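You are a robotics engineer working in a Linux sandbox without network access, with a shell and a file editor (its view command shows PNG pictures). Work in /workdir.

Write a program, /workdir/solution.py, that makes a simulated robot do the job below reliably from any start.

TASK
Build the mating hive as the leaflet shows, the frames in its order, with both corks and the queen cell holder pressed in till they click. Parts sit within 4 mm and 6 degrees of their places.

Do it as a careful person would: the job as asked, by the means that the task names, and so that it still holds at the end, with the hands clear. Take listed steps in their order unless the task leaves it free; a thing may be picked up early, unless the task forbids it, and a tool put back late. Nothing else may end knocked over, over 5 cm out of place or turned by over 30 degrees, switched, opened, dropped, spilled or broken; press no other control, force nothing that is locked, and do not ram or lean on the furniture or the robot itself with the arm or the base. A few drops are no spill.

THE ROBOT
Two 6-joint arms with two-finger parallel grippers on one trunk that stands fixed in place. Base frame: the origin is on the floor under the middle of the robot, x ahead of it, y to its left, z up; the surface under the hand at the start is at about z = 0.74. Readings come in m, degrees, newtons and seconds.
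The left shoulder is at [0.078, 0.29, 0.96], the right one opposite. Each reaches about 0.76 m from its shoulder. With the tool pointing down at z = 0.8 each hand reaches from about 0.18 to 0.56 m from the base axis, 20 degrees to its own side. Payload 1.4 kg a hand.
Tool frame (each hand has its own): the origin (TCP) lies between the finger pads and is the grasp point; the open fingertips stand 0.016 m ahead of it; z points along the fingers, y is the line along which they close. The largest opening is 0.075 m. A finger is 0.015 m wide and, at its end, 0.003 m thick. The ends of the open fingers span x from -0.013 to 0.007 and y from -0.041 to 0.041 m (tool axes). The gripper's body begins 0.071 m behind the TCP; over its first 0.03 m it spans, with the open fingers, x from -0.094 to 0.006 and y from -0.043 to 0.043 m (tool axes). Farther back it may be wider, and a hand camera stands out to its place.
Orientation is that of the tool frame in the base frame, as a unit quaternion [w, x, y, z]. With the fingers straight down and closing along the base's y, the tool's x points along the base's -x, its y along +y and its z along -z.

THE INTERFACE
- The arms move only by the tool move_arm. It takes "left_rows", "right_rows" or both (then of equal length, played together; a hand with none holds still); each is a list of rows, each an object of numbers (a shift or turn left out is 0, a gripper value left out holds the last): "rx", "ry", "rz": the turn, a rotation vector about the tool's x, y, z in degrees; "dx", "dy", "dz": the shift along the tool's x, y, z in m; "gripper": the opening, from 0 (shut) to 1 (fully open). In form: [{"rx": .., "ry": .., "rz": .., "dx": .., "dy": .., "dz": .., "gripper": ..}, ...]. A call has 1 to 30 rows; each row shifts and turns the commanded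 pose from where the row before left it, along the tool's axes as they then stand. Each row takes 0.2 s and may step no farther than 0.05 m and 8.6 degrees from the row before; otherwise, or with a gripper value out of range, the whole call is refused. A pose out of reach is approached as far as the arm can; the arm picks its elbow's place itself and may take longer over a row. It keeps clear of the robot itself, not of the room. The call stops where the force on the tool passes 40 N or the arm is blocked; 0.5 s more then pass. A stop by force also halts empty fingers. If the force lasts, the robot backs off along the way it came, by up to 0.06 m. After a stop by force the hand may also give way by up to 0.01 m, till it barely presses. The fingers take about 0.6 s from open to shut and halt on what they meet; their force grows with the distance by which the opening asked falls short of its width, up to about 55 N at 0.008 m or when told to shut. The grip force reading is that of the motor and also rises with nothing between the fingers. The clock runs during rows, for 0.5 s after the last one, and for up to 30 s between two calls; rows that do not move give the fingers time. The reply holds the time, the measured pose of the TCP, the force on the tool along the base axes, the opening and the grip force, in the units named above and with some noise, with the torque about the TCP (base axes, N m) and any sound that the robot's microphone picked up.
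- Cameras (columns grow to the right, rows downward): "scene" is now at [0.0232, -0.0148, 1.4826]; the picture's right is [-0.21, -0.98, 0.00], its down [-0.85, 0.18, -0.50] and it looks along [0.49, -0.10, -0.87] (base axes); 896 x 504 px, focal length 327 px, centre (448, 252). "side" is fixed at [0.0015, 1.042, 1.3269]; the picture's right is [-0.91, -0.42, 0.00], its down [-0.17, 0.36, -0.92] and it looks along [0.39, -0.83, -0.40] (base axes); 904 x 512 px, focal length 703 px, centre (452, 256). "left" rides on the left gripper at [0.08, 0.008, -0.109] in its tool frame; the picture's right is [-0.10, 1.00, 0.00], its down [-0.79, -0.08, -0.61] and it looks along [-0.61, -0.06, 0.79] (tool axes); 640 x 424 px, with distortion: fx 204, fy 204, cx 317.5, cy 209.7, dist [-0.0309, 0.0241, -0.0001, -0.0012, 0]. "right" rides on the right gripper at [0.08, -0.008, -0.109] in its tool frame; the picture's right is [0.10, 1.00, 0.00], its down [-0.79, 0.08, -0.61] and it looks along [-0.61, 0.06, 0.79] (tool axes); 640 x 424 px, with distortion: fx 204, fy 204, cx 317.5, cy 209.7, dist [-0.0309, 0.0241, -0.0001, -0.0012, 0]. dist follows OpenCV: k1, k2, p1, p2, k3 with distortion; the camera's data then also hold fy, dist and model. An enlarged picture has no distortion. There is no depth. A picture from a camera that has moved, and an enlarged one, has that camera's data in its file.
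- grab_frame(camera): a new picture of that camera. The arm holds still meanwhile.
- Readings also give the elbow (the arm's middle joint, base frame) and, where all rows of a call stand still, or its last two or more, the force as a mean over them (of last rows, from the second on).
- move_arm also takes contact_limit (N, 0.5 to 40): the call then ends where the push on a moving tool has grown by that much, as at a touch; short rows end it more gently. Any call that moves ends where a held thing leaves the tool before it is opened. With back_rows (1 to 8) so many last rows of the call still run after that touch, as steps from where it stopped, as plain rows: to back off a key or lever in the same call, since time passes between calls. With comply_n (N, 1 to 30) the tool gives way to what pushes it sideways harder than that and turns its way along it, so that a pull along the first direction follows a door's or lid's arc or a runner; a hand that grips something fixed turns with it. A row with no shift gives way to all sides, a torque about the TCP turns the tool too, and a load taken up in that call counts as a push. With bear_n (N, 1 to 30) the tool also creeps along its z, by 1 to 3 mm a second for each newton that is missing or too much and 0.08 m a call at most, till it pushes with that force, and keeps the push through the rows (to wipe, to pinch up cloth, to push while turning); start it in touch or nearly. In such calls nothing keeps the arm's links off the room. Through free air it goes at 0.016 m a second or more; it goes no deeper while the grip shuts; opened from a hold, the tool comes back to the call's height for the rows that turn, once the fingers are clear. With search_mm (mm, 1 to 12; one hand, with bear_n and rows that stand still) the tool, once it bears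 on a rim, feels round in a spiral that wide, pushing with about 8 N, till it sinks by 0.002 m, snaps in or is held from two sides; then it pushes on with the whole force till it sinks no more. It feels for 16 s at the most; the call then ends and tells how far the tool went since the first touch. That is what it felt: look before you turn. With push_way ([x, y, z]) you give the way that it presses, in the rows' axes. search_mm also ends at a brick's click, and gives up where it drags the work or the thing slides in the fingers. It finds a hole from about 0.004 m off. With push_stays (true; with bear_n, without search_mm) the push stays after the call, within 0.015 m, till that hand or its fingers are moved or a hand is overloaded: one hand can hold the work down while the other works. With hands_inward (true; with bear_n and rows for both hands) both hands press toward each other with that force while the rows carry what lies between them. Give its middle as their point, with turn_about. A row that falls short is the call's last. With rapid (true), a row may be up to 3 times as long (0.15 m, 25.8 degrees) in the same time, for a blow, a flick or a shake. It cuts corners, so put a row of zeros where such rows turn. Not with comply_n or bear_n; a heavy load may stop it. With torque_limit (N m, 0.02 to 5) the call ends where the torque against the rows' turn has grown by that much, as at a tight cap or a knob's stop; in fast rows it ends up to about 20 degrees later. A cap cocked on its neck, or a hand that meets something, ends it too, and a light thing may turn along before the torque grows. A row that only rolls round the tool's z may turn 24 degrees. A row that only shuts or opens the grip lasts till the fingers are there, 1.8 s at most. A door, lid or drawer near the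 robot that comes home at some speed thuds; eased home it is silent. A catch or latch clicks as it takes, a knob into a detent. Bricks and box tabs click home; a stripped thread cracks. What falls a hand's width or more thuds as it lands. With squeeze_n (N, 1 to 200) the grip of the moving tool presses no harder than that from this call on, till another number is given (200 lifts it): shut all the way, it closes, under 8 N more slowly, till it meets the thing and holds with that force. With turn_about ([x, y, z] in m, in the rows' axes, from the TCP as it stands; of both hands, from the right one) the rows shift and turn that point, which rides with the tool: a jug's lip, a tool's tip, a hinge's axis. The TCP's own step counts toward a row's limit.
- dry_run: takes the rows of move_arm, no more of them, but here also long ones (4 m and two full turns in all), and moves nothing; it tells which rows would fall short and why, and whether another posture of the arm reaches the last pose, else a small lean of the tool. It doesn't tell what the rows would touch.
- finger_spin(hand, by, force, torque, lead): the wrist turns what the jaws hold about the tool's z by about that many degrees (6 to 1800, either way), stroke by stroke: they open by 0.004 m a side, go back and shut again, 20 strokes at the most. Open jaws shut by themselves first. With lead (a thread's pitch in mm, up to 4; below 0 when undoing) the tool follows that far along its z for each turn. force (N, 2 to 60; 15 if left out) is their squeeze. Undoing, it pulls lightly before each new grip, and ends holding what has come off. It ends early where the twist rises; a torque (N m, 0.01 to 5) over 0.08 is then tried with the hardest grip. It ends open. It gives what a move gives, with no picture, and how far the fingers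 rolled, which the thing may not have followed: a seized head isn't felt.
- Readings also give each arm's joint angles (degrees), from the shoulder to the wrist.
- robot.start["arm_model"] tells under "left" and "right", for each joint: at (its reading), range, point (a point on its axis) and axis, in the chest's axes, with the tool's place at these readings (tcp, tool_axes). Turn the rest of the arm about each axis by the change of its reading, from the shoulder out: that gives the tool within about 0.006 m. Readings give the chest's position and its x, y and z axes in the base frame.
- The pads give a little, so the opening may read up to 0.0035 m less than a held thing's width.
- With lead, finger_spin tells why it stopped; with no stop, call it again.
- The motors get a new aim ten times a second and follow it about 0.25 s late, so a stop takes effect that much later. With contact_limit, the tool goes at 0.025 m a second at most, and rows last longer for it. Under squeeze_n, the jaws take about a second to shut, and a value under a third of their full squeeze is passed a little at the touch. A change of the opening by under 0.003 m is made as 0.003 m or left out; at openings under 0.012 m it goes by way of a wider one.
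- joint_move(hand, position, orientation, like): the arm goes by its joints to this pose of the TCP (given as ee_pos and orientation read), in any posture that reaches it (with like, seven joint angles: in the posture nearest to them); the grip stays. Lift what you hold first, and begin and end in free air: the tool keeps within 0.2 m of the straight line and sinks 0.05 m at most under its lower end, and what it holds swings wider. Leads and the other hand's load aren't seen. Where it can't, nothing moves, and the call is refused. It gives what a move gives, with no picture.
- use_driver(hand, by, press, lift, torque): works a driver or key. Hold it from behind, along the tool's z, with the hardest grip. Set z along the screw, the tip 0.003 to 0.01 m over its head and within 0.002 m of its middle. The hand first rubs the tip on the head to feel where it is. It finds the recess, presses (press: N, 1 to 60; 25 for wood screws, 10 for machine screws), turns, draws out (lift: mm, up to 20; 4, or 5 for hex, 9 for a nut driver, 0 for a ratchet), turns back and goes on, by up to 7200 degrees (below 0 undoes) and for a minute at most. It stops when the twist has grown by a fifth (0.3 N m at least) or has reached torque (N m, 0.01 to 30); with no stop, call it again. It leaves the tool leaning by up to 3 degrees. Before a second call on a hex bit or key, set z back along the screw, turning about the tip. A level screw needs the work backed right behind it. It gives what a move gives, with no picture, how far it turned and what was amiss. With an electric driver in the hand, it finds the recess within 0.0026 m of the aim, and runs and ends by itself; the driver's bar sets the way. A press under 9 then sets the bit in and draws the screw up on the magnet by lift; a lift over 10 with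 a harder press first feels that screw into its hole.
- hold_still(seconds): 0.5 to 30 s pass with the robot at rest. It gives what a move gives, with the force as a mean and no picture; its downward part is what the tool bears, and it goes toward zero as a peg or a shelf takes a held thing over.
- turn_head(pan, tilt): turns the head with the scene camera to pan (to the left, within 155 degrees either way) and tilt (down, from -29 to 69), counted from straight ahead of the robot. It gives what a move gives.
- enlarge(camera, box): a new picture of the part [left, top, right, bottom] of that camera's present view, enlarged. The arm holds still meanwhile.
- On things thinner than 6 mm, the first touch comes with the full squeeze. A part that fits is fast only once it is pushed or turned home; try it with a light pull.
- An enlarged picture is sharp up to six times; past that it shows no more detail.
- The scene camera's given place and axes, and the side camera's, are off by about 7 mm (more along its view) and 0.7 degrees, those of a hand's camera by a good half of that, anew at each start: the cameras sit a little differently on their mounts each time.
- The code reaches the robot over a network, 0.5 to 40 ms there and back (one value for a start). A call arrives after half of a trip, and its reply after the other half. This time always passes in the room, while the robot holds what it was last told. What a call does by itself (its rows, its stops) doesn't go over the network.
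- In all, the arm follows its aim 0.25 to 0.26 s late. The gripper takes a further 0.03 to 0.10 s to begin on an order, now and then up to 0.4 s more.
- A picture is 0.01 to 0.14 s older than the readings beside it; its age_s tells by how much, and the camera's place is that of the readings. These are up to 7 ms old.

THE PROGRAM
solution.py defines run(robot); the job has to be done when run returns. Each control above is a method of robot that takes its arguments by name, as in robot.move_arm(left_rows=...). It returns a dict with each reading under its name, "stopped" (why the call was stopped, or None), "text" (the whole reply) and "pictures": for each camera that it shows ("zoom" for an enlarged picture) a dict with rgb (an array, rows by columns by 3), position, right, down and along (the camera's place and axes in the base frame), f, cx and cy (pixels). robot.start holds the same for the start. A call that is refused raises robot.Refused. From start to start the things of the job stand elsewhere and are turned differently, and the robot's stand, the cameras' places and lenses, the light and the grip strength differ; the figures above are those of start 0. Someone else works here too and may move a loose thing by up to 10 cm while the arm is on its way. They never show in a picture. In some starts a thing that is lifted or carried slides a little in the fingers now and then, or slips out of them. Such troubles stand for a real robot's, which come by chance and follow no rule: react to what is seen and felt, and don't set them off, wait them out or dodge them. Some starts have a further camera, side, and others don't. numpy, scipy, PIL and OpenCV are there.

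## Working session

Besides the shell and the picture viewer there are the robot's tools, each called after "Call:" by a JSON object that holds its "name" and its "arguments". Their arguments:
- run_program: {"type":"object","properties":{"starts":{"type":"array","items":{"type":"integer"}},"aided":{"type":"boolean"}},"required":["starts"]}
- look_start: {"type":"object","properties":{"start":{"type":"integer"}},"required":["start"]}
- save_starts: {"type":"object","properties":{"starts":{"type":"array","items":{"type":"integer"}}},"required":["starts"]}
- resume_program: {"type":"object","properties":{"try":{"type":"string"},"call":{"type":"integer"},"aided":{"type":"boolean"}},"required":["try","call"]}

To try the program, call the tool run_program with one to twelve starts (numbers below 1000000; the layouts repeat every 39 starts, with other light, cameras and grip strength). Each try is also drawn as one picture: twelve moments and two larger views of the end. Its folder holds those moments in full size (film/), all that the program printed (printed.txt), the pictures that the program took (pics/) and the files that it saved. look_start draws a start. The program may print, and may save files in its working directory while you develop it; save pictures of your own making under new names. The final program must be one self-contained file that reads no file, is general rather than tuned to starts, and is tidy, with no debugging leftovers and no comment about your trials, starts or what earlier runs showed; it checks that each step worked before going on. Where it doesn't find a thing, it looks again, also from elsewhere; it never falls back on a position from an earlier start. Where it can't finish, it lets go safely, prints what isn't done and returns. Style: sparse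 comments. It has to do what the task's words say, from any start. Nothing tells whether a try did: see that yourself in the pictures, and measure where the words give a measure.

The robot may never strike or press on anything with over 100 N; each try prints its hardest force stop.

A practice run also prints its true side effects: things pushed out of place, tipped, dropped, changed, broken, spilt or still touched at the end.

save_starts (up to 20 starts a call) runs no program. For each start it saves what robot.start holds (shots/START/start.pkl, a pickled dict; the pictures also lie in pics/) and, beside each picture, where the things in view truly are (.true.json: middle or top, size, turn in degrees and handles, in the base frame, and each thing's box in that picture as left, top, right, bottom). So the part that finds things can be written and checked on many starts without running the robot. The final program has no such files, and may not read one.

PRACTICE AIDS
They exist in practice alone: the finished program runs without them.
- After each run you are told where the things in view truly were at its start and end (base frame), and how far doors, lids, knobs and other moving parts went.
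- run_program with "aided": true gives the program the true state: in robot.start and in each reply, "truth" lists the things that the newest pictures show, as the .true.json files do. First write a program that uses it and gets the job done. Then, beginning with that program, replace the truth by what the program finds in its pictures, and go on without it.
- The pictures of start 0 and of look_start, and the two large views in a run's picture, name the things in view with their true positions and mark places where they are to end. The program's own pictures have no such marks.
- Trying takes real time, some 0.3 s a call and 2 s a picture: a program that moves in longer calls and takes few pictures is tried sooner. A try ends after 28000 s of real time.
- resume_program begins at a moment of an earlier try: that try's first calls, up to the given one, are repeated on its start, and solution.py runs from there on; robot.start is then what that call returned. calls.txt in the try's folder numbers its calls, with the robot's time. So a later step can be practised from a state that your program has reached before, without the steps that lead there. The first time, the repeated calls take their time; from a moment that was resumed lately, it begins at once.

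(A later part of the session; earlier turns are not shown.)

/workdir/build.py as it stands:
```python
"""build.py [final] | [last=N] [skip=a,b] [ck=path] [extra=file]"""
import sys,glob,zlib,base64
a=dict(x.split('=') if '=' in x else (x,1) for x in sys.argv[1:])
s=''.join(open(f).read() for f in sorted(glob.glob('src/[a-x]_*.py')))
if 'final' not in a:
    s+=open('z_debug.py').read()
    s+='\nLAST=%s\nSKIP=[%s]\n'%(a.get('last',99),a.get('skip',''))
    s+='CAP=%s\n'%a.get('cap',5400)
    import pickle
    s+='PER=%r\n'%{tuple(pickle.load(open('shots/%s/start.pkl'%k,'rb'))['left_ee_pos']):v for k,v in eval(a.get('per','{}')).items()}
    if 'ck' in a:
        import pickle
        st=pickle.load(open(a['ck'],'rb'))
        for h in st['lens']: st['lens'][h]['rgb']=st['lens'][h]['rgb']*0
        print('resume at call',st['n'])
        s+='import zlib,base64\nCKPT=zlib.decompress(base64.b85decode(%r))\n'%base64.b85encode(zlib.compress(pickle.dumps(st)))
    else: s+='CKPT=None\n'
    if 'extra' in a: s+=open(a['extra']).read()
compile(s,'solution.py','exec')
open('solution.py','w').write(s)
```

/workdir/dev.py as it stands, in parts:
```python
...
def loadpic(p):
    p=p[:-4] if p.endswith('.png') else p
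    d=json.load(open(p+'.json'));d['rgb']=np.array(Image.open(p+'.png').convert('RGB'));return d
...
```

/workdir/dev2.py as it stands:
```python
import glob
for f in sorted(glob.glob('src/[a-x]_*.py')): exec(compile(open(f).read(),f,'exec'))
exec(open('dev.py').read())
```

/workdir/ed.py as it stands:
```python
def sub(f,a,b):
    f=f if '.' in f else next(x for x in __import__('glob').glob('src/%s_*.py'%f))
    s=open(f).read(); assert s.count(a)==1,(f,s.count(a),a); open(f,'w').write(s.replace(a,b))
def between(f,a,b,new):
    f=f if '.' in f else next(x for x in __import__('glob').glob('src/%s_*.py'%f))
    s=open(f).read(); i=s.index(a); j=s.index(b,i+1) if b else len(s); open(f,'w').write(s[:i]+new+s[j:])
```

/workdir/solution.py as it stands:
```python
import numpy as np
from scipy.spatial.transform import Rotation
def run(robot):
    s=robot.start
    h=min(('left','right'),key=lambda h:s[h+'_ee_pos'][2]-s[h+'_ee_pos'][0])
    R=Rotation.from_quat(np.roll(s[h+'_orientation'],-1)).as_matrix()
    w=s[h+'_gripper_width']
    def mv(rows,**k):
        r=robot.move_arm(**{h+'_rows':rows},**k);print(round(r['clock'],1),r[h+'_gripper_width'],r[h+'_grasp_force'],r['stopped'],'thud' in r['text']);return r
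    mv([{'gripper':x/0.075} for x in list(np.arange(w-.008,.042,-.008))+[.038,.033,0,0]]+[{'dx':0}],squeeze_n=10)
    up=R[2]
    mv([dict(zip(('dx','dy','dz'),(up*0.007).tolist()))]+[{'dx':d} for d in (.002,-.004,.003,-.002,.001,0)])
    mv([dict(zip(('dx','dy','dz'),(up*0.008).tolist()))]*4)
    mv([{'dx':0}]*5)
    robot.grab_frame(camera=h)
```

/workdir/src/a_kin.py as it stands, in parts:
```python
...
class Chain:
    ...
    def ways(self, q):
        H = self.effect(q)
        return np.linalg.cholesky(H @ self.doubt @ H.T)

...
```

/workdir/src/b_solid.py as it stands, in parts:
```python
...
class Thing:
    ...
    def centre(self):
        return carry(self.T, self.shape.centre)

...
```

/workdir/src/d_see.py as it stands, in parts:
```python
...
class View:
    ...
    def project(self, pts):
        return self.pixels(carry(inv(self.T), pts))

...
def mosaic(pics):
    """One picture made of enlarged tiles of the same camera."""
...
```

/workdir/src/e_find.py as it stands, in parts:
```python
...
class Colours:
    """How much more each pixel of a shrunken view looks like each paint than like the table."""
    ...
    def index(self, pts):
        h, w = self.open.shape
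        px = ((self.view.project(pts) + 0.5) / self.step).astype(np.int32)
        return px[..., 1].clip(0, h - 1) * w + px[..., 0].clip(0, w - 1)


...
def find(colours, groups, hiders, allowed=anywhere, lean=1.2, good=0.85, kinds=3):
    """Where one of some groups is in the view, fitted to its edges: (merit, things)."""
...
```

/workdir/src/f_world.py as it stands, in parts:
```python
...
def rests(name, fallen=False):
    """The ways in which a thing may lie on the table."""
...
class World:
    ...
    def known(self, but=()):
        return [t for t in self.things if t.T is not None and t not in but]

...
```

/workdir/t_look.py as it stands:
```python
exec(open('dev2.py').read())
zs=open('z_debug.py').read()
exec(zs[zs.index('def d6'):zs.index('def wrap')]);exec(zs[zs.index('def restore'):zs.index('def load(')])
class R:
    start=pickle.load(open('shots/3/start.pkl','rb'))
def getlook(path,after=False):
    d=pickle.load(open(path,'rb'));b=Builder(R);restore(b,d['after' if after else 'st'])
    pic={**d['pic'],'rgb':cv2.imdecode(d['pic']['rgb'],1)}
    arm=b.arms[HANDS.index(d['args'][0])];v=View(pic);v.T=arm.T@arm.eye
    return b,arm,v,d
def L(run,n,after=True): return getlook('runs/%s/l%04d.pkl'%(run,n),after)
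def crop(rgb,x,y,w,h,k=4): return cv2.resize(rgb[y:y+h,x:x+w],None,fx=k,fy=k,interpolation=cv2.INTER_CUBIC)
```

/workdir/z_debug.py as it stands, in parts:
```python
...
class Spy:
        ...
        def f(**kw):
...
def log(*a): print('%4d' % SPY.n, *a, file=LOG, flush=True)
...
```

```bash
cd /workdir && cat src/f_world.py
```

```text
# ---------------------------------------------------------------- the job and the things on the table

FRAME_ORDER = ['feeder', 'honey frame', 'dark frame', 'dark frame', 'dark frame', 'honey frame', 'wax frame', 'dummy']
BAR_PAINT = {'feeder': 'green', 'honey frame': 'yellow', 'dark frame': 'red', 'wax frame': 'white', 'dummy': 'blue'}
ENTRANCE, VENT, CROWN = at(125, 0, 24) @ turn(Z, 90), at(-125, 0, 24) @ turn(Z, -90), at(0, 0, 116)

# The leaflet's steps: each part and its place in the hive, whose x points to the landing board.
STEPS = ([('side wall', at(0, 57, 24)), ('side wall', at(0, -57, 24)), ('vent wall', VENT), ('entrance wall', ENTRANCE),
          ('vent slide', VENT @ at(0, -7.2, 0)), ('entrance slide', ENTRANCE @ at(0, -7.2, 0))]
         + [(name, at(28 * k - 98, 0, 36) @ turn(Z, 90)) for k, name in enumerate(FRAME_ORDER)]
         + [('crown board', CROWN), ('cork', CROWN @ at(-84, 0, 0.2)), ('cork', CROWN @ at(84, 0, 0.2)),
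            ('holder', CROWN @ at(0, 0, 6)), ('roof', at(0, 0, 118))])

# How far above its place a part is clear of what guides it (mm), and the turns that leave it the same.
DEPTH = {'side wall': 104, 'vent wall': 104, 'entrance wall': 104, 'vent slide': 36, 'entrance slide': 36, 'crown board': 12,
         'cork': 6, 'holder': 23, 'roof': 25, **dict.fromkeys(BAR_PAINT, 80), 'feeder': 92}
GATE = {'holder': 6, 'roof': 10, **dict.fromkeys(BAR_PAINT, 12)}
BOARDS = ('side wall', 'vent wall', 'entrance wall', *BAR_PAINT)
SMALL, LONG = ('entrance slide', 'vent slide', 'cork', 'holder'), ('side wall', 'crown board', 'roof')
PRESSED, ROUND = ('cork', 'holder'), ('cork', 'holder', 'crown board')
PARENT = {'vent slide': 'vent wall', 'entrance slide': 'entrance wall', 'cork': 'crown board', 'holder': 'crown board'}
TURNS = {'side wall': 2, 'crown board': 2, 'roof': 2, 'cork': 12, 'holder': 12, **dict.fromkeys(BAR_PAINT, 2)}


def alike(name, T):
    n = TURNS.get(name, 1)
    return [T @ turn(Z, 360 * k / n) for k in range(n)]


def landings(name, T):
    """The poses in which a part may be let go at its place. The roof may be set on one eave first, where the arm is too short."""
    tilts = [at(0, 68 * s, 10) @ turn(X, -s * a) @ at(0, -68 * s, -10) for a in (3, 6, 9) for s in BOTH if name == 'roof']
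    return [S @ tilt for S in alike(name, T) for tilt in [np.eye(4)] + tilts]


def way_in(name):
    return [Z * (DEPTH[name] + 8) * s * MM for s in ((0.5, 1) if DEPTH[name] > 30 else (1,))]


def way_out(thing):
    lift = 84 if thing.base and thing.base.name == 'rack' else 30
    return way_in(thing.name) if thing.base and thing.base.name == 'hive' else [Z * lift * MM]


def astray(part, T):
    """How far a part is from a place (mm). A frame sits either well or far too high, and a roof that is down can't be far aside."""
    return np.abs(part.off(T) * ((1, 1, 0.6) if part.name in BAR_PAINT else (0.45, 0.45, 0.9) if part.name == 'roof' else 1)).max()


def slack(thing):
    """The ways in which a thing may be off from where it is thought to be."""
    if thing.base is not None:
        play = {'stand': ((2.5, 0.6, 0.1), (1.2, 0.1, 0.4)), 'rack': ((1.5, 2, 0.2), (1.5, 0.1, 1))}
        loose = ((2, 2, 3), (2.5, 1, 0.5)) if thing.name == 'roof' else ((0.6, 0.6, 2), (0.4, 0.4, 0.3))
        return leeway(*play.get(thing.base.name, ((0.6, 0.6, 0.2), (0.4, 0.4, 0.3)) if thing.home else loose), thing.T)
    if thing.name not in DEPTH:
        return leeway((2.5, 2.5, 0.2), (0.03, 0.03, 0.7))
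    level = thing.T[2, 2] > 0.999 and thing.sure
    return leeway((3, 3, 0.3), (0.2, 0.2, 1.5)) if level else leeway((3, 3, 1.5), (4, 4, 4))


RACK_SLOTS = [at(0, 36 * k - 126, 12) for k in range(8)]
STAND_SLOTS = [('side wall', at(0, 50, 8)), ('side wall', at(0, 98, 8)), ('entrance wall', at(62, 0, 8)), ('vent wall', at(-62, 0, 8))]
ANY_FRAME = frame_shape('any', [block(102, 15, (68, 80), 'any'), block(88, 14, (0, 68), 'comb')])
TOP_BAR = {name: frame_shape(paint, [block(102, 20 if name == 'feeder' else 15, (68, 80), paint)]) for name, paint in BAR_PAINT.items()}
WALL = Shape([block((0, 1000), (-300, 0), (1690, 1700), 'black')])
PLATFORM = Shape([block((-150, 164), 910, (800, 857), 'grey')])

FLAT = [Y, -Y]
SLIDE_RESTS = [(0, 1, .4), (0, 1, -.1), (0, 1, .75), -Y, X, -X, (.8, .6, .2), (-.8, .6, .2)]
RESTS = {'entrance slide': SLIDE_RESTS, 'vent slide': SLIDE_RESTS, 'holder': [X], 'cork': [Z, X]}


def rests(name, fallen=False):
    """The ways in which a thing may lie on the table."""
    ups = RESTS.get(name, [Z])
    if fallen and name in BOARDS:
        ups = [Z] + FLAT
    if fallen and name == 'holder':
        ups = ups + [-Z]
    return [[Thing(name, SHAPES[name], lying(SHAPES[name], up))] for up in ups]


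def propped(name, rolls):
    """The ways in which a board may lean on something, also rolled in its own plane."""
    ups = [turn(Y, roll)[:3, :3] @ (0, s, slope) for roll in rolls for s in BOTH for slope in (0.4, 1, 2.5)]
    return [[Thing(name, SHAPES[name], lying(SHAPES[name], up))] for up in ups]


def filled(name, content):
    return [[Thing(name, SHAPES[name], np.eye(4))] + [Thing(n, SHAPES.get(n, ANY_FRAME), T) for n, T in content]]


def slide(view, part, hiders, ways):
    """A long part looks much the same all along. This moves it along its length if it clearly fits better there."""
    first = part.T
    results = [(0, first)]
    for shift in range(-105, 106, 15) if part.name in LONG else ():
        part.T = first @ at(shift)
        shares = fit([view], [part], hiders, [Unknown([part], part.centre, np.hstack([ways, leeway((5, 0, 0), 0, first)]))], 200, tries=2)
        results.append((merit_of(shares) + 0.04, first) if gap(first, part.T)[0] < 0.01 else (merit_of(shares), part.T))
    merit, T = max(results, key=lambda r: r[0])
    part.T = T if merit > 0.55 else first


def upright(T, z=None):
    return pose((T[0, 3], T[1, 3], T[2, 3] if z is None else z), turn(Z, yaw_of(T)))


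def grounded(view, T):
    """The pose moved along the line of sight till it stands on the table."""
    eye = view.T[:3, 3]
    return pose(eye + (T[:3, 3] - eye) * (TABLE_Z - eye[2]) / (T[2, 3] - eye[2]), upright(T))


class World:
    """What is known of the things on the table."""

    def __init__(self):
        self.things, self.site, self.due, self.platform = [], None, STEPS[0], Thing('platform', PLATFORM, np.eye(4))
        self.level, self.table = np.eye(4), np.zeros((0, 2))

    def __getitem__(self, name):
        return next((t for t in self.things if t.name == name), None)

    def known(self, but=()):
        return [t for t in self.things if t.T is not None and t not in but]

    def place(self, local):
        """Where a place in the hive will be once the hive stands at its site."""
        return (self['hive'].T if self.site is None else self.site) @ local

    def room(self, but=(), step=None):
        """The room as it is, or as it will be when the step with that part's name begins."""
        things = self.known(but)
        if step is not None:
            done = list(itertools.takewhile(lambda s: s[0] != step, STEPS))
            done.append(('hive', np.eye(4)))
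            things = [t for t in things if t.name not in dict(done)] + [Thing(n, SHAPES[n], self.place(T)) for n, T in done]
        edge = min([-0.7] + [t.corners[:, 1].min() for t in self.known()]) - 0.02

        # Where a part hangs down, the table has ended.
        brinks = [max(low, key=lambda p: p[0]) for t in self.known() if t.sure and len(low := t.corners[t.corners[:, 2] < TABLE_Z - 0.009])]
        return Room(things + [Thing('wall', WALL, pose(Y * edge))], self.platform.T, brinks)

    def top(self):
        """The sides of the part of the table that has been seen, bare or with things on it."""
        self.table = np.vstack([self.table] + [t.corners[:, :2] for t in self.known() if t.centre[2] < 0.82 and t.sure])
        hull = ConvexHull(self.table)
        self.table = self.table[hull.vertices]
        return hull.equations

    def on_top(self):
        """A test of whether places are on the table, or as good as."""
        top = self.top()
        return lambda x: anywhere(x) & np.all(x[:, :2] @ top[:, :2].T + top[:, 2] < 0.06, 1)

    def family(self, thing):
        base = thing.base or thing
        return [base] + [t for t in self.known() if t.base is base]

    def add(self, things):
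        for t in things[1:]:
            t.base = things[0]
        things[0].stood = things[0].T
        self.things += things

    def survey(self, view):
        """Finds the big things in a picture of the whole table and levels the camera by them."""
        colours, self.things = Colours(view, [self.platform]), self.known([self['leaflet']])
        for groups, least in ((rests('roof'), 0.6), (rests('crown board'), 0.6), (rests('hive'), 0.6), (filled('stand', STAND_SLOTS), 0.65),
                              (filled('rack', [('', T) for T in RACK_SLOTS]), 0.5)):
            if self[groups[0][0].name] is None:
                merit, things = find(colours, groups, self.known() + [self.platform], good=least + 0.4)
                if merit > least:
                    self.add(self.read_rack(colours, things[0]) if things[0].name == 'rack' else things)
            colours.cover(self.known())
        bases = [t for t in self.known() if t.base is None]
        for base in bases:
            self.move(base, grounded(view, base.T))
        for wide, slack in ((True, 3), (False, 3), (False, 2)):
            unknowns = [Unknown([view], view.T[:3, 3], leeway((0, 0, 7), (0.5, 0.5, 0)))]
            unknowns += [Unknown(self.family(b), b.centre, leeway((slack, slack, 0), (0, 0, 0.5))) for b in bases]
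            fit([view], self.known(), [self.platform], unknowns, 120, wide)
        for base in bases:
            base.stood = base.T
        self.level = inv(view.told) @ view.T
        self.add([Thing('leaflet', SHAPES['leaflet'], find_leaflet(colours))])
        colours.cover([self['leaflet']])
        fit([view], [self.platform], self.known(), [Unknown([self.platform], PLATFORM.high * (1, 0, 1), leeway((6.5, 0, 0), (0, 0, 0.7)))])
        if abs(self.platform.T[0, 3]) > 0.014:
            self.platform.T = np.eye(4)
        grid = np.stack(np.meshgrid(np.arange(0.16, 0.8, 0.005), np.arange(-0.76, 0.5, 0.005), [TABLE_Z]), -1)[:, :, 0]
        wood = ndimage.median_filter((colours.like(0) * colours.open).ravel()[colours.index(grid)], 5) > 0.25
        ours = np.all(grid[..., :2] @ self.top()[:, :2].T + self.top()[:, 2] < 0, -1)
        table = ndimage.binary_propagation(ours, mask=ours | ndimage.binary_opening(wood | ours, np.ones((7, 7))))
        self.table = np.vstack([self.table, grid[ndimage.binary_erosion(table, np.ones((3, 3)), 4), :2]])

    def review(self, view):
        """Checks the known things against a new picture of the whole table, and finds again what has moved."""
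        def fits(kin, ways):
            first, before, hiders = kin[0], [t.T for t in kin], self.known(kin) + [self.platform]
            if not first.sure:
                slide(view, first, hiders, ways)
            shares = fit([view], kin, hiders, [Unknown(kin, first.centre, ways)], 200, tries=2)
            good = merit_of(shares) > 0.55 or sum(n for _, n in shares.values()) < 20 and first.sure
            first.sure |= merit_of(shares) > 0.65 and first.name not in SMALL
            if not good or gap(before[0], first.T)[0] < 3 * MM:
                for t, T in zip(kin, before):
                    t.T = T
            return good

        leaflet = self['leaflet']
        things = self.known([leaflet])
        fit([view], things, [self.platform], [Unknown([view], view.T[:3, 3], leeway(2, 0.15))], 120)
        T = find_leaflet(Colours(view, things + [self.platform]))
        leaflet.T = T if gap(T, leaflet.T)[0] < 0.13 else leaflet.T
        for base in [t for t in things if t.base is None]:
            if not fits(self.family(base), leeway((4, 4, 0), (0, 0, 2))):
                if base.name in DEPTH:
                    self.things.remove(base)
                else:
                    self.trace(view, base, [self.platform])
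        for part in [t for t in self.known() if t.base is not None and not t.sure]:
            part.sure = fits([part], leeway((2, 1, 1), (1, 1, 1), part.T))
            if not part.sure:
                self.things.remove(part)
        for part in self.seats():
            if fits([part], leeway((3, 3, 4), 2, part.T) if part.name == 'roof' else leeway((1, 1, 2), 1, part.T)):
                part.sure = True
                self.things.append(part)
        self.search(view, fallen=True)

    def seats(self):
        """The missing parts at the free places off the table where they may be."""
        slots = [('hive', *self.due)] + [('stand', *slot) for slot in STAND_SLOTS] + [('rack', name, T) for name in BAR_PAINT for T in RACK_SLOTS]
        for base, name, local in slots:
            if self[base] and name in self.missing():
                part = Thing(name, SHAPES[name], self[base].T @ local)
                part.base, part.sure = self[base], False
                if not any({name, t.name} <= set(BOARDS) and np.all(np.abs((inv(part.T) @ t.T)[:3, 3]) < (0.11, 0.008, 0.03)) for t in self.known()):
                    yield part

    def trace(self, view, base, hiders):
        """Looks for a thing, with all that it holds, near where it was."""
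        kin = self.family(base)
        origin, hiders = inv(upright(base.T, TABLE_Z)), self.known(kin) + hiders
        merit, found = find(Colours(view, hiders), [[Thing(t.name, t.shape, origin @ t.T) for t in kin]], hiders, around(base.centre, 0.15))
        if merit > 0.6:
            self.move(base, grounded(view, found[0].T))
            base.stood = base.T if gap(base.T, base.stood)[0] > 0.052 else base.stood
        return merit > 0.6

    def move(self, base, T):
        M = T @ np.linalg.inv(base.T)
        for t in self.family(base):
            t.T = M @ t.T

    @staticmethod
    def read_rack(colours, rack):
        """Tells the frames in the rack by the paint of their top bars, and which slots are empty."""
        like = np.zeros((len(RACK_SLOTS), len(FRAME_ORDER)))
        for k, slot in enumerate(RACK_SLOTS):
            bar = colours.index(carry(rack.T @ slot, [(x * MM, 0, 0.08) for x in range(-48, 49, 2)]))
            like[k] = [np.percentile(colours.like(PAINTS.index(BAR_PAINT[name])).ravel()[bar], 70) for name in FRAME_ORDER]
        things = [rack]
        for k, n in zip(*linear_sum_assignment(-np.log(like + 0.003))):
            frame = Thing(FRAME_ORDER[n], SHAPES[FRAME_ORDER[n]], rack.T @ RACK_SLOTS[k])
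            bar = Thing('bar', TOP_BAR[frame.name], frame.T)
            if merit_of(fit([colours.view], [bar], [rack], [Unknown([bar], bar.centre, leeway((1.5, 1.5, 0), (0, 0, 1)))], 200)) > 0.25:
                things.append(frame)
        return things

    def missing(self):
        names = [name for name, _ in STEPS] + ['tray']
        for t in self.known():
            if t.name in names:
                names.remove(t.name)
        return names

    def spot(self, colours, name, hiders, fallen):
        """The best fit of a loose part: (merit, things). From close by, little is seen of a big part, and a fit tells less."""
        on_top, big = self.on_top(), name not in SMALL
        lean = 10 if 'slide' in name else 0.5 if name == 'tray' else 4 if name in PRESSED or fallen else 0.5
        allowed = on_top if name in PRESSED else (lambda x: on_top(x) & (x[:, 0] > 0.17)) if big and fallen else anywhere
        merit, things = find(colours, rests(name, fallen), hiders, allowed, lean)
        if fallen and name in BOARDS and merit < 0.85:
            rival, leaning = find(colours, propped(name, [0]), hiders, allowed, 10)
            merit, things = (rival - 0.12, leaning) if rival - 0.12 > merit else (merit, things)
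        if fallen and name in BOARDS and merit < 0.65 and not colours.view.close:
            in_front = Colours(colours.view, [t for t in hiders if t.name in (name, 'platform', 'leaflet', *BAR_PAINT)])
            rival, leaning = find(in_front, propped(name, range(0, 360, 30)), hiders, allowed, 10, 0, 10)
            merit, things = (rival - 0.2, leaning) if rival - 0.2 > merit else (merit, things)
        return merit - 0.2 * (big and colours.view.close), things

    def search(self, view, hiders=(), fallen=False, least=0.5):
        """Looks in a picture for the loose parts that aren't known yet, and takes the plainest first."""
        hiders = [self.platform] + list(hiders)
        colours = Colours(view, self.known() + hiders)
        found = {}
        while self.missing():
            for name in set(self.missing()) - set(found):
                found[name] = self.spot(colours, name, self.known() + hiders, fallen)
            merit, things = found.pop(max(self.missing(), key=lambda n: found[n][0]))
            if merit < least:
                break
            thing = things[0]
            slide(view, thing, self.known() + hiders, leeway(3, 1))
            thing.sure, thing.T = merit > 0.72, Room(self.known()).settled(thing, view.T[:3, 3])
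            if fallen and thing.name not in SMALL and thing.corners[:, 2].min() < TABLE_Z - 0.008:
                found[thing.name] = 0, None
                continue
            self.add(things)
            colours.cover(things)
            found = {n: f for n, f in found.items() if f[1] is None
                     or np.linalg.norm(f[1][0].centre - thing.centre) > thing.shape.radius + f[1][0].shape.radius}

    def nooks(self, eye):
        """Spots on the table where a part may lie, those that can't be seen from eye first."""
        spots = np.array(list(itertools.product(np.arange(0.15, 0.76, 0.016), np.arange(-0.8, 0.5, 0.016), [TABLE_Z + 0.008])))
        room = self.room([t for t in self.known() if not t.sure])
        spots = spots[self.on_top()(spots) & room.over(spots[:, None], 1)]
        return spots, np.where(room.shows(eye, spots + 0.006 * unit(eye - spots.mean(0)) * (-1, -1, 0)), 0.02, 1)
```

```bash
cd /workdir && sed -n 100,200p src/e_find.py; cat t_x.py
```

```text
    main = np.bincount(paints.ravel()).argmax()
    count, size = paints.shape[1], np.ptp(points[..., :2])

    def judge(x):
        k = np.round((x[:, 2] - np.arctan2(x[:, 1] - view.T[1, 3], x[:, 0] - view.T[0, 3])) * turns / (2 * np.pi)).astype(int) % turns
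        i = colours.index(turned_about_z(points[k], x[:, 2]) + np.c_[x[:, :2], np.full(len(x), TABLE_Z)][:, None])
        score = odds[paints[k], i[:, :count]].mean(1) - 0.6 * odds[main, i[:, count:]].clip(0).mean(1)
        return np.where(in_region(x) & allowed(x), score * areas[k] ** 0.3, -1)

    def seeds(paint, n):
        weight = odds[paint].clip(0).astype(float) ** 2 * in_region(colours.ground).ravel()
        weight = weight / (cv2.blur(weight.reshape(colours.open.shape), (31, 31)).ravel().clip(0) + 0.1) + 1e-12
        uv = colours.uv.reshape(-1, 2)[rng.choice(len(weight), n, p=weight / weight.sum())]
        k, j = np.array(np.nonzero(paints == paint))[:, rng.integers(np.sum(paints == paint), size=n)]
        p = view.on_level(uv, TABLE_Z + points[k, j, 2:])
        yaw = np.arctan2(p[:, 1] - view.T[1, 3], p[:, 0] - view.T[0, 3]) + (k + rng.uniform(-0.5, 0.5, n)) * 2 * np.pi / turns
        return np.c_[p[:, :2] - turned_about_z(points[k, j][:, None], yaw)[:, 0, :2], yaw]

    x = np.vstack([seeds(paint, int(12000 * n / paints.size)) for paint, n in enumerate(np.bincount(paints.ravel())) if n > 0.15 * paints.size])
    x = x[np.argsort(~allowed(x), kind='stable')[:max(500, np.sum(allowed(x)))]]
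    for keep, spread in ((60, 0.1), (40, 0.06), (24, 0.035), (16, 0.02), (12, 0.012), (most, 0)):
        score, best = judge(x), []
        free = score.copy()
        for _ in range(keep):
            best.append(free.argmax())
            d = x - x[best[-1]]
            free -= (np.hypot(d[:, 0], d[:, 1]) < 0.3 * size) * np.where(np.cos(d[:, 2]) > 0.8, 9, 0.1)
        x = x[best]
        if spread:
            x = np.vstack([x, np.repeat(x, 40, 0) + rng.standard_normal((40 * keep, 3)) * spread * (size, size, 3)])
    return [(s, pose((a, b, TABLE_Z), rot(Z * c))) for s, (a, b, c) in zip(score[best], x)]


def find_leaflet(colours):
    """The leaflet's pose on the table: the one with paper just within the sheet's border and none just beyond it."""
    rng = np.random.default_rng(0)
    across, up = rng.uniform((-235, -25), (235, 326), (3000, 2)).T
    beyond = np.maximum(np.abs(across) - 210, np.abs(up - 150.5) - 150.5)
    sheet = np.c_[across, 0.482 * up, 4 + 0.877 * up][beyond > -25] * MM
    weight = (-np.sign(beyond) / (1 + up / 100))[beyond > -25]
    odds = colours.odds(PAINTS.index('paper')).ravel()
    x = rng.uniform((0.5, -0.6, -2.1), (0.95, 0.3, -1), (4000, 3))
    for spread in (0.03, 0.02, 0.01, 0.005, 0.003, 0):
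        score = odds[colours.index(turned_about_z(sheet, x[:, 2]) + np.c_[x[:, :2], np.full(len(x), TABLE_Z)][:, None])] @ weight
        x = np.repeat(x[np.argsort(-score)[:20]], 50, 0) + rng.standard_normal((1000, 3)) * spread * (1, 1, 4)
    return pose((*x[0, :2], TABLE_Z), rot(Z * x[0, 2]))


def lying(shape, up):
    """A shape's pose on the ground at the origin with one of its own directions upward."""
    up = unit(up)
    R = tool_pose((0, 0, 0), up, Y if abs(up[1]) < 0.9 else Z).T
    middle = carry(R, shape.centre)
    return pose((-middle[0], -middle[1], -carry(R, shape.corners)[:, 2].min()), R)


def sight_axes(view, p):
    return tool_pose(p, p - view.T[:3, 3], view.T[:3, 1])


def anywhere(x):
    return x[:, 0] < 0.78


def around(p, radius):
    return lambda x: np.linalg.norm(x[:, :2] - p[:2], axis=1) < radius


def find(colours, groups, hiders, allowed=anywhere, lean=1.2, good=0.85, kinds=3):
    """Where one of some groups is in the view, fitted to its edges: (merit, things)."""
    best = (0.0, None)
    for most, sun in ((4, 0), (5, 0.5), (7, 0), (10, 0)):
        rng = np.random.default_rng(most)
        guesses = sorted(((s, k, T) for k, g in enumerate(groups) for s, T in propose(colours, g, rng, allowed, most, sun)), key=lambda g: -g[0])
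        for score, k, T in guesses[:1 + (most - 1) * min(len(groups), kinds)]:
            if score < max(0.05, 0.5 * guesses[0][0]):
                break
            things = [Thing(t.name, t.shape, T @ t.T) for t in groups[k]]
            centre, slack = things[0].centre, max(3.0, 70 * things[0].shape.radius)
            ways = np.hstack([leeway((slack, slack, max(4 + lean / 3, 0.9 * slack)), 0, sight_axes(colours.view, centre)), leeway(0, (lean, lean, 4))])
            merit = merit_of(fit([colours.view], things, hiders, [Unknown(things, centre, ways)], 150))
            if slack > 5 and 0.2 < merit < 0.8:
                merit = merit_of(fit([colours.view], things, hiders, [Unknown(things, things[0].centre, 0.7 * ways)], 150))

            # A patch of sun on the table has the colour of cork.
            merit += 0.5 * score - 0.13 * (things[0].name == 'cork')
            if merit > best[0]:
                best = merit, things
        if best[0] > good:
            break
    return best
exec(open('t_look.py').read())
np.set_printoptions(precision=2,suppress=True,linewidth=200)
for run in sys.argv[1].split(','):
    n=13
    k=min(int(f[-8:-4]) for f in glob.glob('runs/%s/l0*.pkl'%run))
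    b,arm,v,d=L(run,k,False);w=b.world
    n=int([l for l in open('runs/%s/log.txt'%run) if 'NOTE search' in l][0].split()[0])
    calls=[int(l.split()[0]) for l in open('runs/%s/calls.txt'%run) if 'enlarge' in l];pics=sorted(glob.glob('runs/%s/pics/*_zoom.png'%run),key=lambda p:int(p.split('/')[-1].split('_')[0]));i=calls.index(n)
    view=mosaic([loadpic(p) for p in pics[i-5:i+1]]);view.T=view.told@w.level
    for name in ('entrance slide','vent slide'):
        s=w[name]
        if s is None: continue
        w.things.remove(s);hid=w.known()+[w.platform];col=Colours(view,hid)
        m,t=w.spot(col,name,hid,False);w.things.append(s);t=t[0]
        t.T=Room(w.known([s])).settled(t,view.T[:3,3]);g=gap(t.T,s.T)
        if g[0]>0.004 or g[1]>7: print(run,name,'%.2f'%m,bool(s.sure),'%.0fmm %.0fdeg'%(g[0]*1e3,g[1]),s.centre*1e3,s.T[2,:3],'->',t.T[2,:3],flush=True)
```

```bash
cd /workdir && python3 - <<'E'
exec(open('ed.py').read())
sub('f',"merit, things = find(colours, rests(name, fallen), hiders, allowed, lean)\n","merit, things = find(colours, rests(name, fallen), hiders, allowed, lean, kinds=6)\n")
E
python3 build.py cap=9000 >/dev/null; time (timeout 200 python3 t_x.py 025_start48,025_start67,025_start49,025_start52 & timeout 200 python3 t_x.py 024_start43,025_start53,025_start54,025_start61; wait)
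```

```text
025_start48 entrance slide 0.95 True 17mm 65deg [ 394.63 -350.86  744.55] [-0.01  0.94  0.35] -> [-0.88  0.44  0.17]
024_start43 vent slide 0.59 True 18mm 93deg [ 259.8  -223.81  750.76] [ 0.11  0.99 -0.01] -> [ 0.96 -0.15  0.23]
025_start67 entrance slide 1.00 True 54mm 163deg [ 320.24 -201.98  751.86] [-0.02  0.95  0.32] -> [0.03 0.86 0.51]
real	0m45.177s
user	1m11.842s
sys	0m4.061s
```

```bash
cd /workdir && cat > t_x2.py <<'E'
exec(open('t_look.py').read())
np.set_printoptions(precision=2,suppress=True,linewidth=200)
run,name=sys.argv[1],sys.argv[2]+' slide'
k=min(int(f[-8:-4]) for f in glob.glob('runs/%s/l0*.pkl'%run))
b,arm,v,d=L(run,k,False);w=b.world
n=int([l for l in open('runs/%s/log.txt'%run) if 'NOTE search' in l][0].split()[0])
calls=[int(l.split()[0]) for l in open('runs/%s/calls.txt'%run) if 'enlarge' in l];pics=sorted(glob.glob('runs/%s/pics/*_zoom.png'%run),key=lambda p:int(p.split('/')[-1].split('_')[0]));i=calls.index(n)
view=mosaic([loadpic(p) for p in pics[i-5:i+1]]);view.T=view.told@w.level
s=w[name];w.things.remove(s);hid=w.known()+[w.platform];col=Colours(view,hid)
print('was',s.centre*1e3,s.T[2,:3])
for g,up in zip(rests(name),SLIDE_RESTS):
    m,t=find(col,[g],hid,anywhere,10)
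    if t: print(up,'%.2f'%m,t[0].centre*1e3,t[0].T[2,:3])
uv=view.project(s.centre[None])[0] if hasattr(view,'project') else None
print(uv)
E
timeout 100 python3 t_x2.py 025_start48 entrance & timeout 100 python3 t_x2.py 024_start43 vent > /tmp/o2; wait; cat /tmp/o2; grep -n "class View" -A40 src/d_see.py | head -70
```

```text
was [ 394.63 -350.86  744.55] [-0.01  0.94  0.35]
(0, 1, 0.4) 0.94 [ 394.1  -350.39  745.58] [-0.01  0.94  0.35]
(0, 1, -0.1) 0.77 [ 389.81 -347.69  751.77] [0.   0.97 0.22]
(0, 1, 0.75) 0.82 [ 392.65 -348.62  749.02] [-0.02  0.92  0.4 ]
[-0. -1. -0.] 0.85 [ 394.55 -358.    750.67] [-0.02 -0.97  0.23]
[1. 0. 0.] 0.67 [ 391.23 -355.13  757.58] [ 0.89  0.41 -0.18]
[-1. -0. -0.] 0.83 [ 388.78 -355.53  758.52] [-0.91  0.42  0.05]
(0.8, 0.6, 0.2) 0.68 [ 391.74 -351.24  752.76] [0.62 0.75 0.23]
(-0.8, 0.6, 0.2) 0.94 [ 393.2  -356.93  753.72] [-0.87  0.44  0.24]
[1672.04  562.09]
was [ 259.8  -223.81  750.76] [ 0.11  0.99 -0.01]
(0, 1, 0.4) 0.81 [ 259.83 -223.83  751.2 ] [0.12 0.99 0.04]
(0, 1, -0.1) 0.76 [ 257.71 -222.23  756.45] [-0.08  1.   -0.02]
(0, 1, 0.75) 0.59 [ 260.24 -230.05  756.14] [0.05 0.71 0.7 ]
[-0. -1. -0.] 0.48 [ 261.65 -226.4   751.75] [ 0.07 -0.97 -0.24]
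[1. 0. 0.] 0.46 [ 251.33 -226.58  756.13] [ 0.99 -0.15 -0.05]
[-1. -0. -0.] 0.48 [ 251.35 -227.23  757.71] [-0.97 -0.15 -0.18]
(0.8, 0.6, 0.2) 0.70 [ 260.82 -224.18  759.03] [0.33 0.9  0.3 ]
(-0.8, 0.6, 0.2) 0.28 [ 247.04 -227.96  755.7 ] [-0.63  0.68  0.39]
[1545.24  722.22]
15:class View:
16-    """A picture without distortion and the pose of its camera (x right, y down, z along)."""
17-
18-    def __init__(self, pic):
19-        self.f, self.c = float(pic['f']), np.array([pic['cx'], pic['cy']], float) - 0.5
20-        self.rgb = np.ascontiguousarray(pic['rgb'], np.uint8)
21-        if pic.get('dist') is not None:
22-            K = np.array([[self.f, 0, self.c[0]], [0, self.f, self.c[1]], [0, 0, 1]])
23-            self.rgb = cv2.undistort(self.rgb, K, np.array(pic['dist'], float))
24-        self.size = np.array(self.rgb.shape[1::-1])
25-        self.told = tool_pose(pic['position'], pic['along'], np.array(pic['down'], float))
26-        self.T, self.close = self.told, bool(self.told[2, 3] < 1.3)
27-        self.soft = cv2.GaussianBlur(self.rgb.astype(np.float32), (0, 0), 0.8)
28-
29-    def pixels(self, local):
30-        return local[..., :2] / np.maximum(local[..., 2:], 1e-3) * self.f + self.c
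31-
32-    def project(self, pts):
33-        return self.pixels(carry(inv(self.T), pts))
34-
35-    def rays(self, uv):
36-        uv = np.asarray(uv, float)
37-        return np.concatenate([(uv - self.c) / self.f, np.ones(uv.shape[:-1] + (1,))], -1)
38-
39-    def on_level(self, uv, z):
40-        d = self.rays(uv) @ self.T[:3, :3].T
41-        return self.T[:3, 3] + d * ((z - self.T[2, 3]) / d[..., 2:])
42-
43-    def inside(self, uv, rim=3):
44-        return np.all((uv >= rim) & (uv <= self.size - 1 - rim), -1)
45-
46-    def cast(self, uv, things):
47-        """What the rays through these pixels meet first: depth, index of the thing, index of the paint, expected tone."""
48-        rays = self.rays(uv)
49-        depth, who = np.full(len(uv), np.inf), np.full(len(uv), -1)
50-        paint, up = np.zeros(len(uv), int), np.ones(len(uv))
51-        for k, thing in enumerate(things):
52-            M = inv(self.T) @ thing.T
53-            shape = thing.shape
54-            local = carry(M, shape.corners)
55-            px = self.pixels(local)
```

```bash
cd /workdir && cat > t_x3.py <<'E'
exec(open('t_look.py').read())
np.set_printoptions(precision=2,suppress=True,linewidth=200)
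for r in sorted(glob.glob('runs/02[345]_start*')):
    run=r.split('/')[-1]
    try:
        k=min(int(f[-8:-4]) for f in glob.glob('runs/%s/l0*.pkl'%run))
        b,arm,v,d=L(run,k,False);w=b.world
        print(run,*[w[n].T[2,:3] if w[n] else None for n in ('entrance slide','vent slide')])
    except Exception as e: print(run,'x')
E
timeout 100 python3 t_x3.py
```

```text
023_start103 [-0.01  0.98  0.21] [0.   0.93 0.36]
023_start40 [0.02 0.92 0.38] [-0.85  0.53  0.02]
023_start41 [-0.02  0.93  0.37] [0.01 0.92 0.39]
023_start42 [-0.02  0.93  0.35] [0.03 0.94 0.34]
023_start50 [0.85 0.53 0.01] [-0.    0.93  0.36]
023_start55 [0.02 0.93 0.38] [-0.03  0.92  0.4 ]
023_start57 [-0.02  0.93  0.37] [0.   0.97 0.24]
023_start58 [-0.02  0.92  0.39] [0.01 0.93 0.36]
023_start71 [0.02 0.93 0.37] [0.   0.93 0.36]
023_start73 [-0.02  0.92  0.39] [-0.02 -1.   -0.06]
023_start76 [-0.01  1.    0.04] [0.03 0.85 0.52]
023_start77 [0.03 0.94 0.35] [0.03 0.93 0.37]
024_start115 [-0.01  1.    0.  ] [0.03 0.85 0.53]
024_start142 [0.01 0.96 0.27] [-0.01  0.96  0.27]
024_start39 [-0.01  0.92  0.38] [-0.01  0.92  0.38]
024_start43 [ 0.21  0.96 -0.18] [ 0.11  0.99 -0.01]
024_start44 [-0.02  0.92  0.38] [0.02 0.92 0.38]
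024_start45 [-0.02  0.92  0.39] [-0.01  0.92  0.39]
024_start46 [-0.04  0.99 -0.12] [0.03 0.92 0.39]
024_start47 [-0.02  0.93  0.38] [0.   0.94 0.35]
024_start51 [-0.01  0.92  0.39] [-0.    0.93  0.38]
024_start56 [-0.02  0.92  0.38] [0.02 0.94 0.35]
024_start89 [0.85 0.53 0.  ] [-0.02  0.93  0.36]
024_start96 [-0.01  0.93  0.36] [0.01 0.97 0.23]
025_start48 [-0.01  0.94  0.35] [-0.01  0.92  0.38]
025_start49 [0.   0.93 0.37] [-0.01  0.98  0.22]
025_start52 [-0.84  0.53  0.07] [-0.02  0.92  0.38]
025_start53 [-0.02  0.92  0.38] [-0.    0.93  0.37]
025_start54 [-0.    0.86  0.52] [-0.    0.92  0.38]
025_start60 [0.04 0.93 0.37] [-0.01  0.98  0.22]
025_start61 [0.01 0.92 0.38] [-0.01  0.92  0.38]
025_start62 [0.04 0.95 0.32] [-0.76  0.53  0.38]
025_start65 [-0.01  0.93  0.36] [0.02 0.93 0.38]
025_start66 [-0.02  0.92  0.4 ] [0.01 0.95 0.31]
025_start67 [-0.02  0.95  0.32] [0.02 0.93 0.38]
025_start68 [0.01 0.93 0.36] [-0.    0.98  0.17]
```

```bash
cd /workdir && python3 - <<'E'
exec(open('ed.py').read())
sub('f',"""        merit, things = find(colours, rests(name, fallen), hiders, allowed, lean, kinds=6)
""","""        ways = rests(name, fallen)
        merit, things = find(colours, ways[:3], hiders, allowed, lean)
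        if ways[3:]:
            rival, rarer = find(colours, ways[3:], hiders, allowed, lean)
            merit, things = (rival - 0.03, rarer) if rival - 0.03 > merit else (merit, things)
""")
E
python3 build.py cap=9000 >/dev/null; time (timeout 280 python3 t_x.py 025_start48,025_start67,025_start49,025_start52,023_start40,023_start50,023_start73,025_start62,024_start46 & timeout 280 python3 t_x.py 024_start43,025_start53,025_start54,025_start61,024_start89,024_start115,023_start76,025_start65,025_start68; wait)
```

```text
024_start43 vent slide 0.81 True 5mm 3deg [ 259.8  -223.81  750.76] [ 0.11  0.99 -0.01] -> [0.12 0.99 0.04]
025_start67 entrance slide 1.00 True 54mm 163deg [ 320.24 -201.98  751.86] [-0.02  0.95  0.32] -> [0.03 0.86 0.51]
023_start73 vent slide 0.76 True 24mm 177deg [ 711.76 -373.05  752.07] [-0.02 -1.   -0.06] -> [-0.04  1.   -0.06]
025_start68 vent slide 1.12 True 9mm 14deg [ 291.98 -230.37  747.55] [-0.    0.98  0.17] -> [-0.04  0.92  0.39]
real	1m56.028s
user	3m36.040s
sys	0m9.242s
```

```bash
cd /workdir && ls runs/023_start73 | head -20; grep -n -i "vent slide" runs/023_start73/log.txt | cut -c1-200 | head -20; cat runs/023_start73/printed.txt | head
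```

```text
calls.txt
ck_-1.pkl
ck_00.pkl
ck_01.pkl
ck_02.pkl
ck_03.pkl
ck_04.pkl
ck_05.pkl
ck_06.pkl
ck_07.pkl
ck_08.pkl
ck_09.pkl
ck_10.pkl
ck_100.pkl
ck_11.pkl
ck_12.pkl
ck_13.pkl
ck_14.pkl
ck_15.pkl
ck_16.pkl
5:  13 NOTE search [('tray', array([ 426.8, -298. ,  756.2]), array([0., 0., 1.]), np.True_), ('holder', array([ 368.1, -324. ,  751.3]), array([ 1.,  0., -0.]), np.True_), ('cork', array([ 347. , -13
13:  22 look l f235 arm[-0.9  0.4 -0.6  0.1  0.2 -0.2] m0.82 BAD vent slide 0.18/65 0.4s
34:  36 look r f322 arm[ 0.6  3.7  2.5  0.2 -0.   0.1] m0.77 | hive 0.89/196 [-0.  -0.1 -0.1 -0.  -0.   0. ] BAD vent slide 0.18/84 0.5s
49:  58 NOTE search [('vent slide', array([ 699.7, -368.7,  744.3]), array([0. , 0.9, 0.4]), np.True_)] missing []
50:  58 REVIEW missing [] [('hive', array([ 556.8, -297.7,  804. ])), ('vent slide', array([ 699.7, -368.7,  744.3]))]
53:  58 NOTE set_aside vent slide  [ 699.7 -368.7  744.3]
56:  62 look r f461 arm[-0.9 -2.4 -0.2 -0.2  0.4  0. ] m0.84 | vent slide 0.85/361 [ 1.5 -0.2 -0.4 -1.2 -0.8 -0.2] 0.2s
57:  62 NOTE fetch vent slide  [ 701.2 -368.9  744.2]
59:  64 look r f516 arm[ 0.8  2.2 -1.   0.1  0.1  0.2] m0.82 | vent slide 0.80/351 [-0.3 -0.3  0.2  0.3 -0.3  0.2] 0.1s
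61:  66 look r f513 arm[-0.4 -1.6 -0.1 -0.   0.  -0.1] m0.79 | vent slide 0.76/351 [ 0.2  0.4  0.1 -0.1  0.  -0.1] 0.2s
63:  68 look r f516 arm[-0.5  1.8  0.7 -0.1 -0.   0.2] m0.77 | vent slide 0.77/347 [-0.1 -0.3 -0.   0.5  0.3  0.2] 0.1s
65:  70 look r f513 arm[-0.3  0.1 -0.5  0.   0.1  0. ] m0.76 | vent slide 0.75/346 [ 0.2 -0.1  0.  -0.  -0.1  0.1] 0.2s
67:  72 look r f516 arm[ 0.2 -0.   0.5  0.  -0.  -0. ] m0.75 | vent slide 0.75/349 [ 0.2 -0.  -0.2 -0.  -0.1 -0. ] 0.2s
76:  86 NOTE search [('vent slide', array([ 694. , -365.8,  753. ]), array([0.8, 0.5, 0.1]), np.True_)] missing []
77:  86 REVIEW missing [] [('vent slide', array([ 694. , -365.8,  753. ]))]
86:  86 NOTE set_aside vent slide  [ 694.  -365.8  753. ]
89:  90 look r f513 arm[-0.4  2.4  1.1 -0.   0.1  0.1] m0.77 | vent slide 0.69/285 [ 0.4  1.1  1.1 -0.   1.9 -2. ] 0.3s
90:  90 NOTE fetch vent slide  [ 694.5 -365.8  753.1]
92:  92 look r f516 arm[-1.2 -1.9 -0.7 -0.1  0.1 -0.2] m0.66 | vent slide 0.60/296 [ 2.9 -0.5 -0.4 -0.5  0.5  0.1] 0.3s
94:  94 look r f513 arm[-0.9  1.7 -0.1  0.   0.1  0.2] m0.71 | vent slide 0.59/221 [ 1.7 -0.6 -1.   0.4  0.   0.1] 0.3s
```

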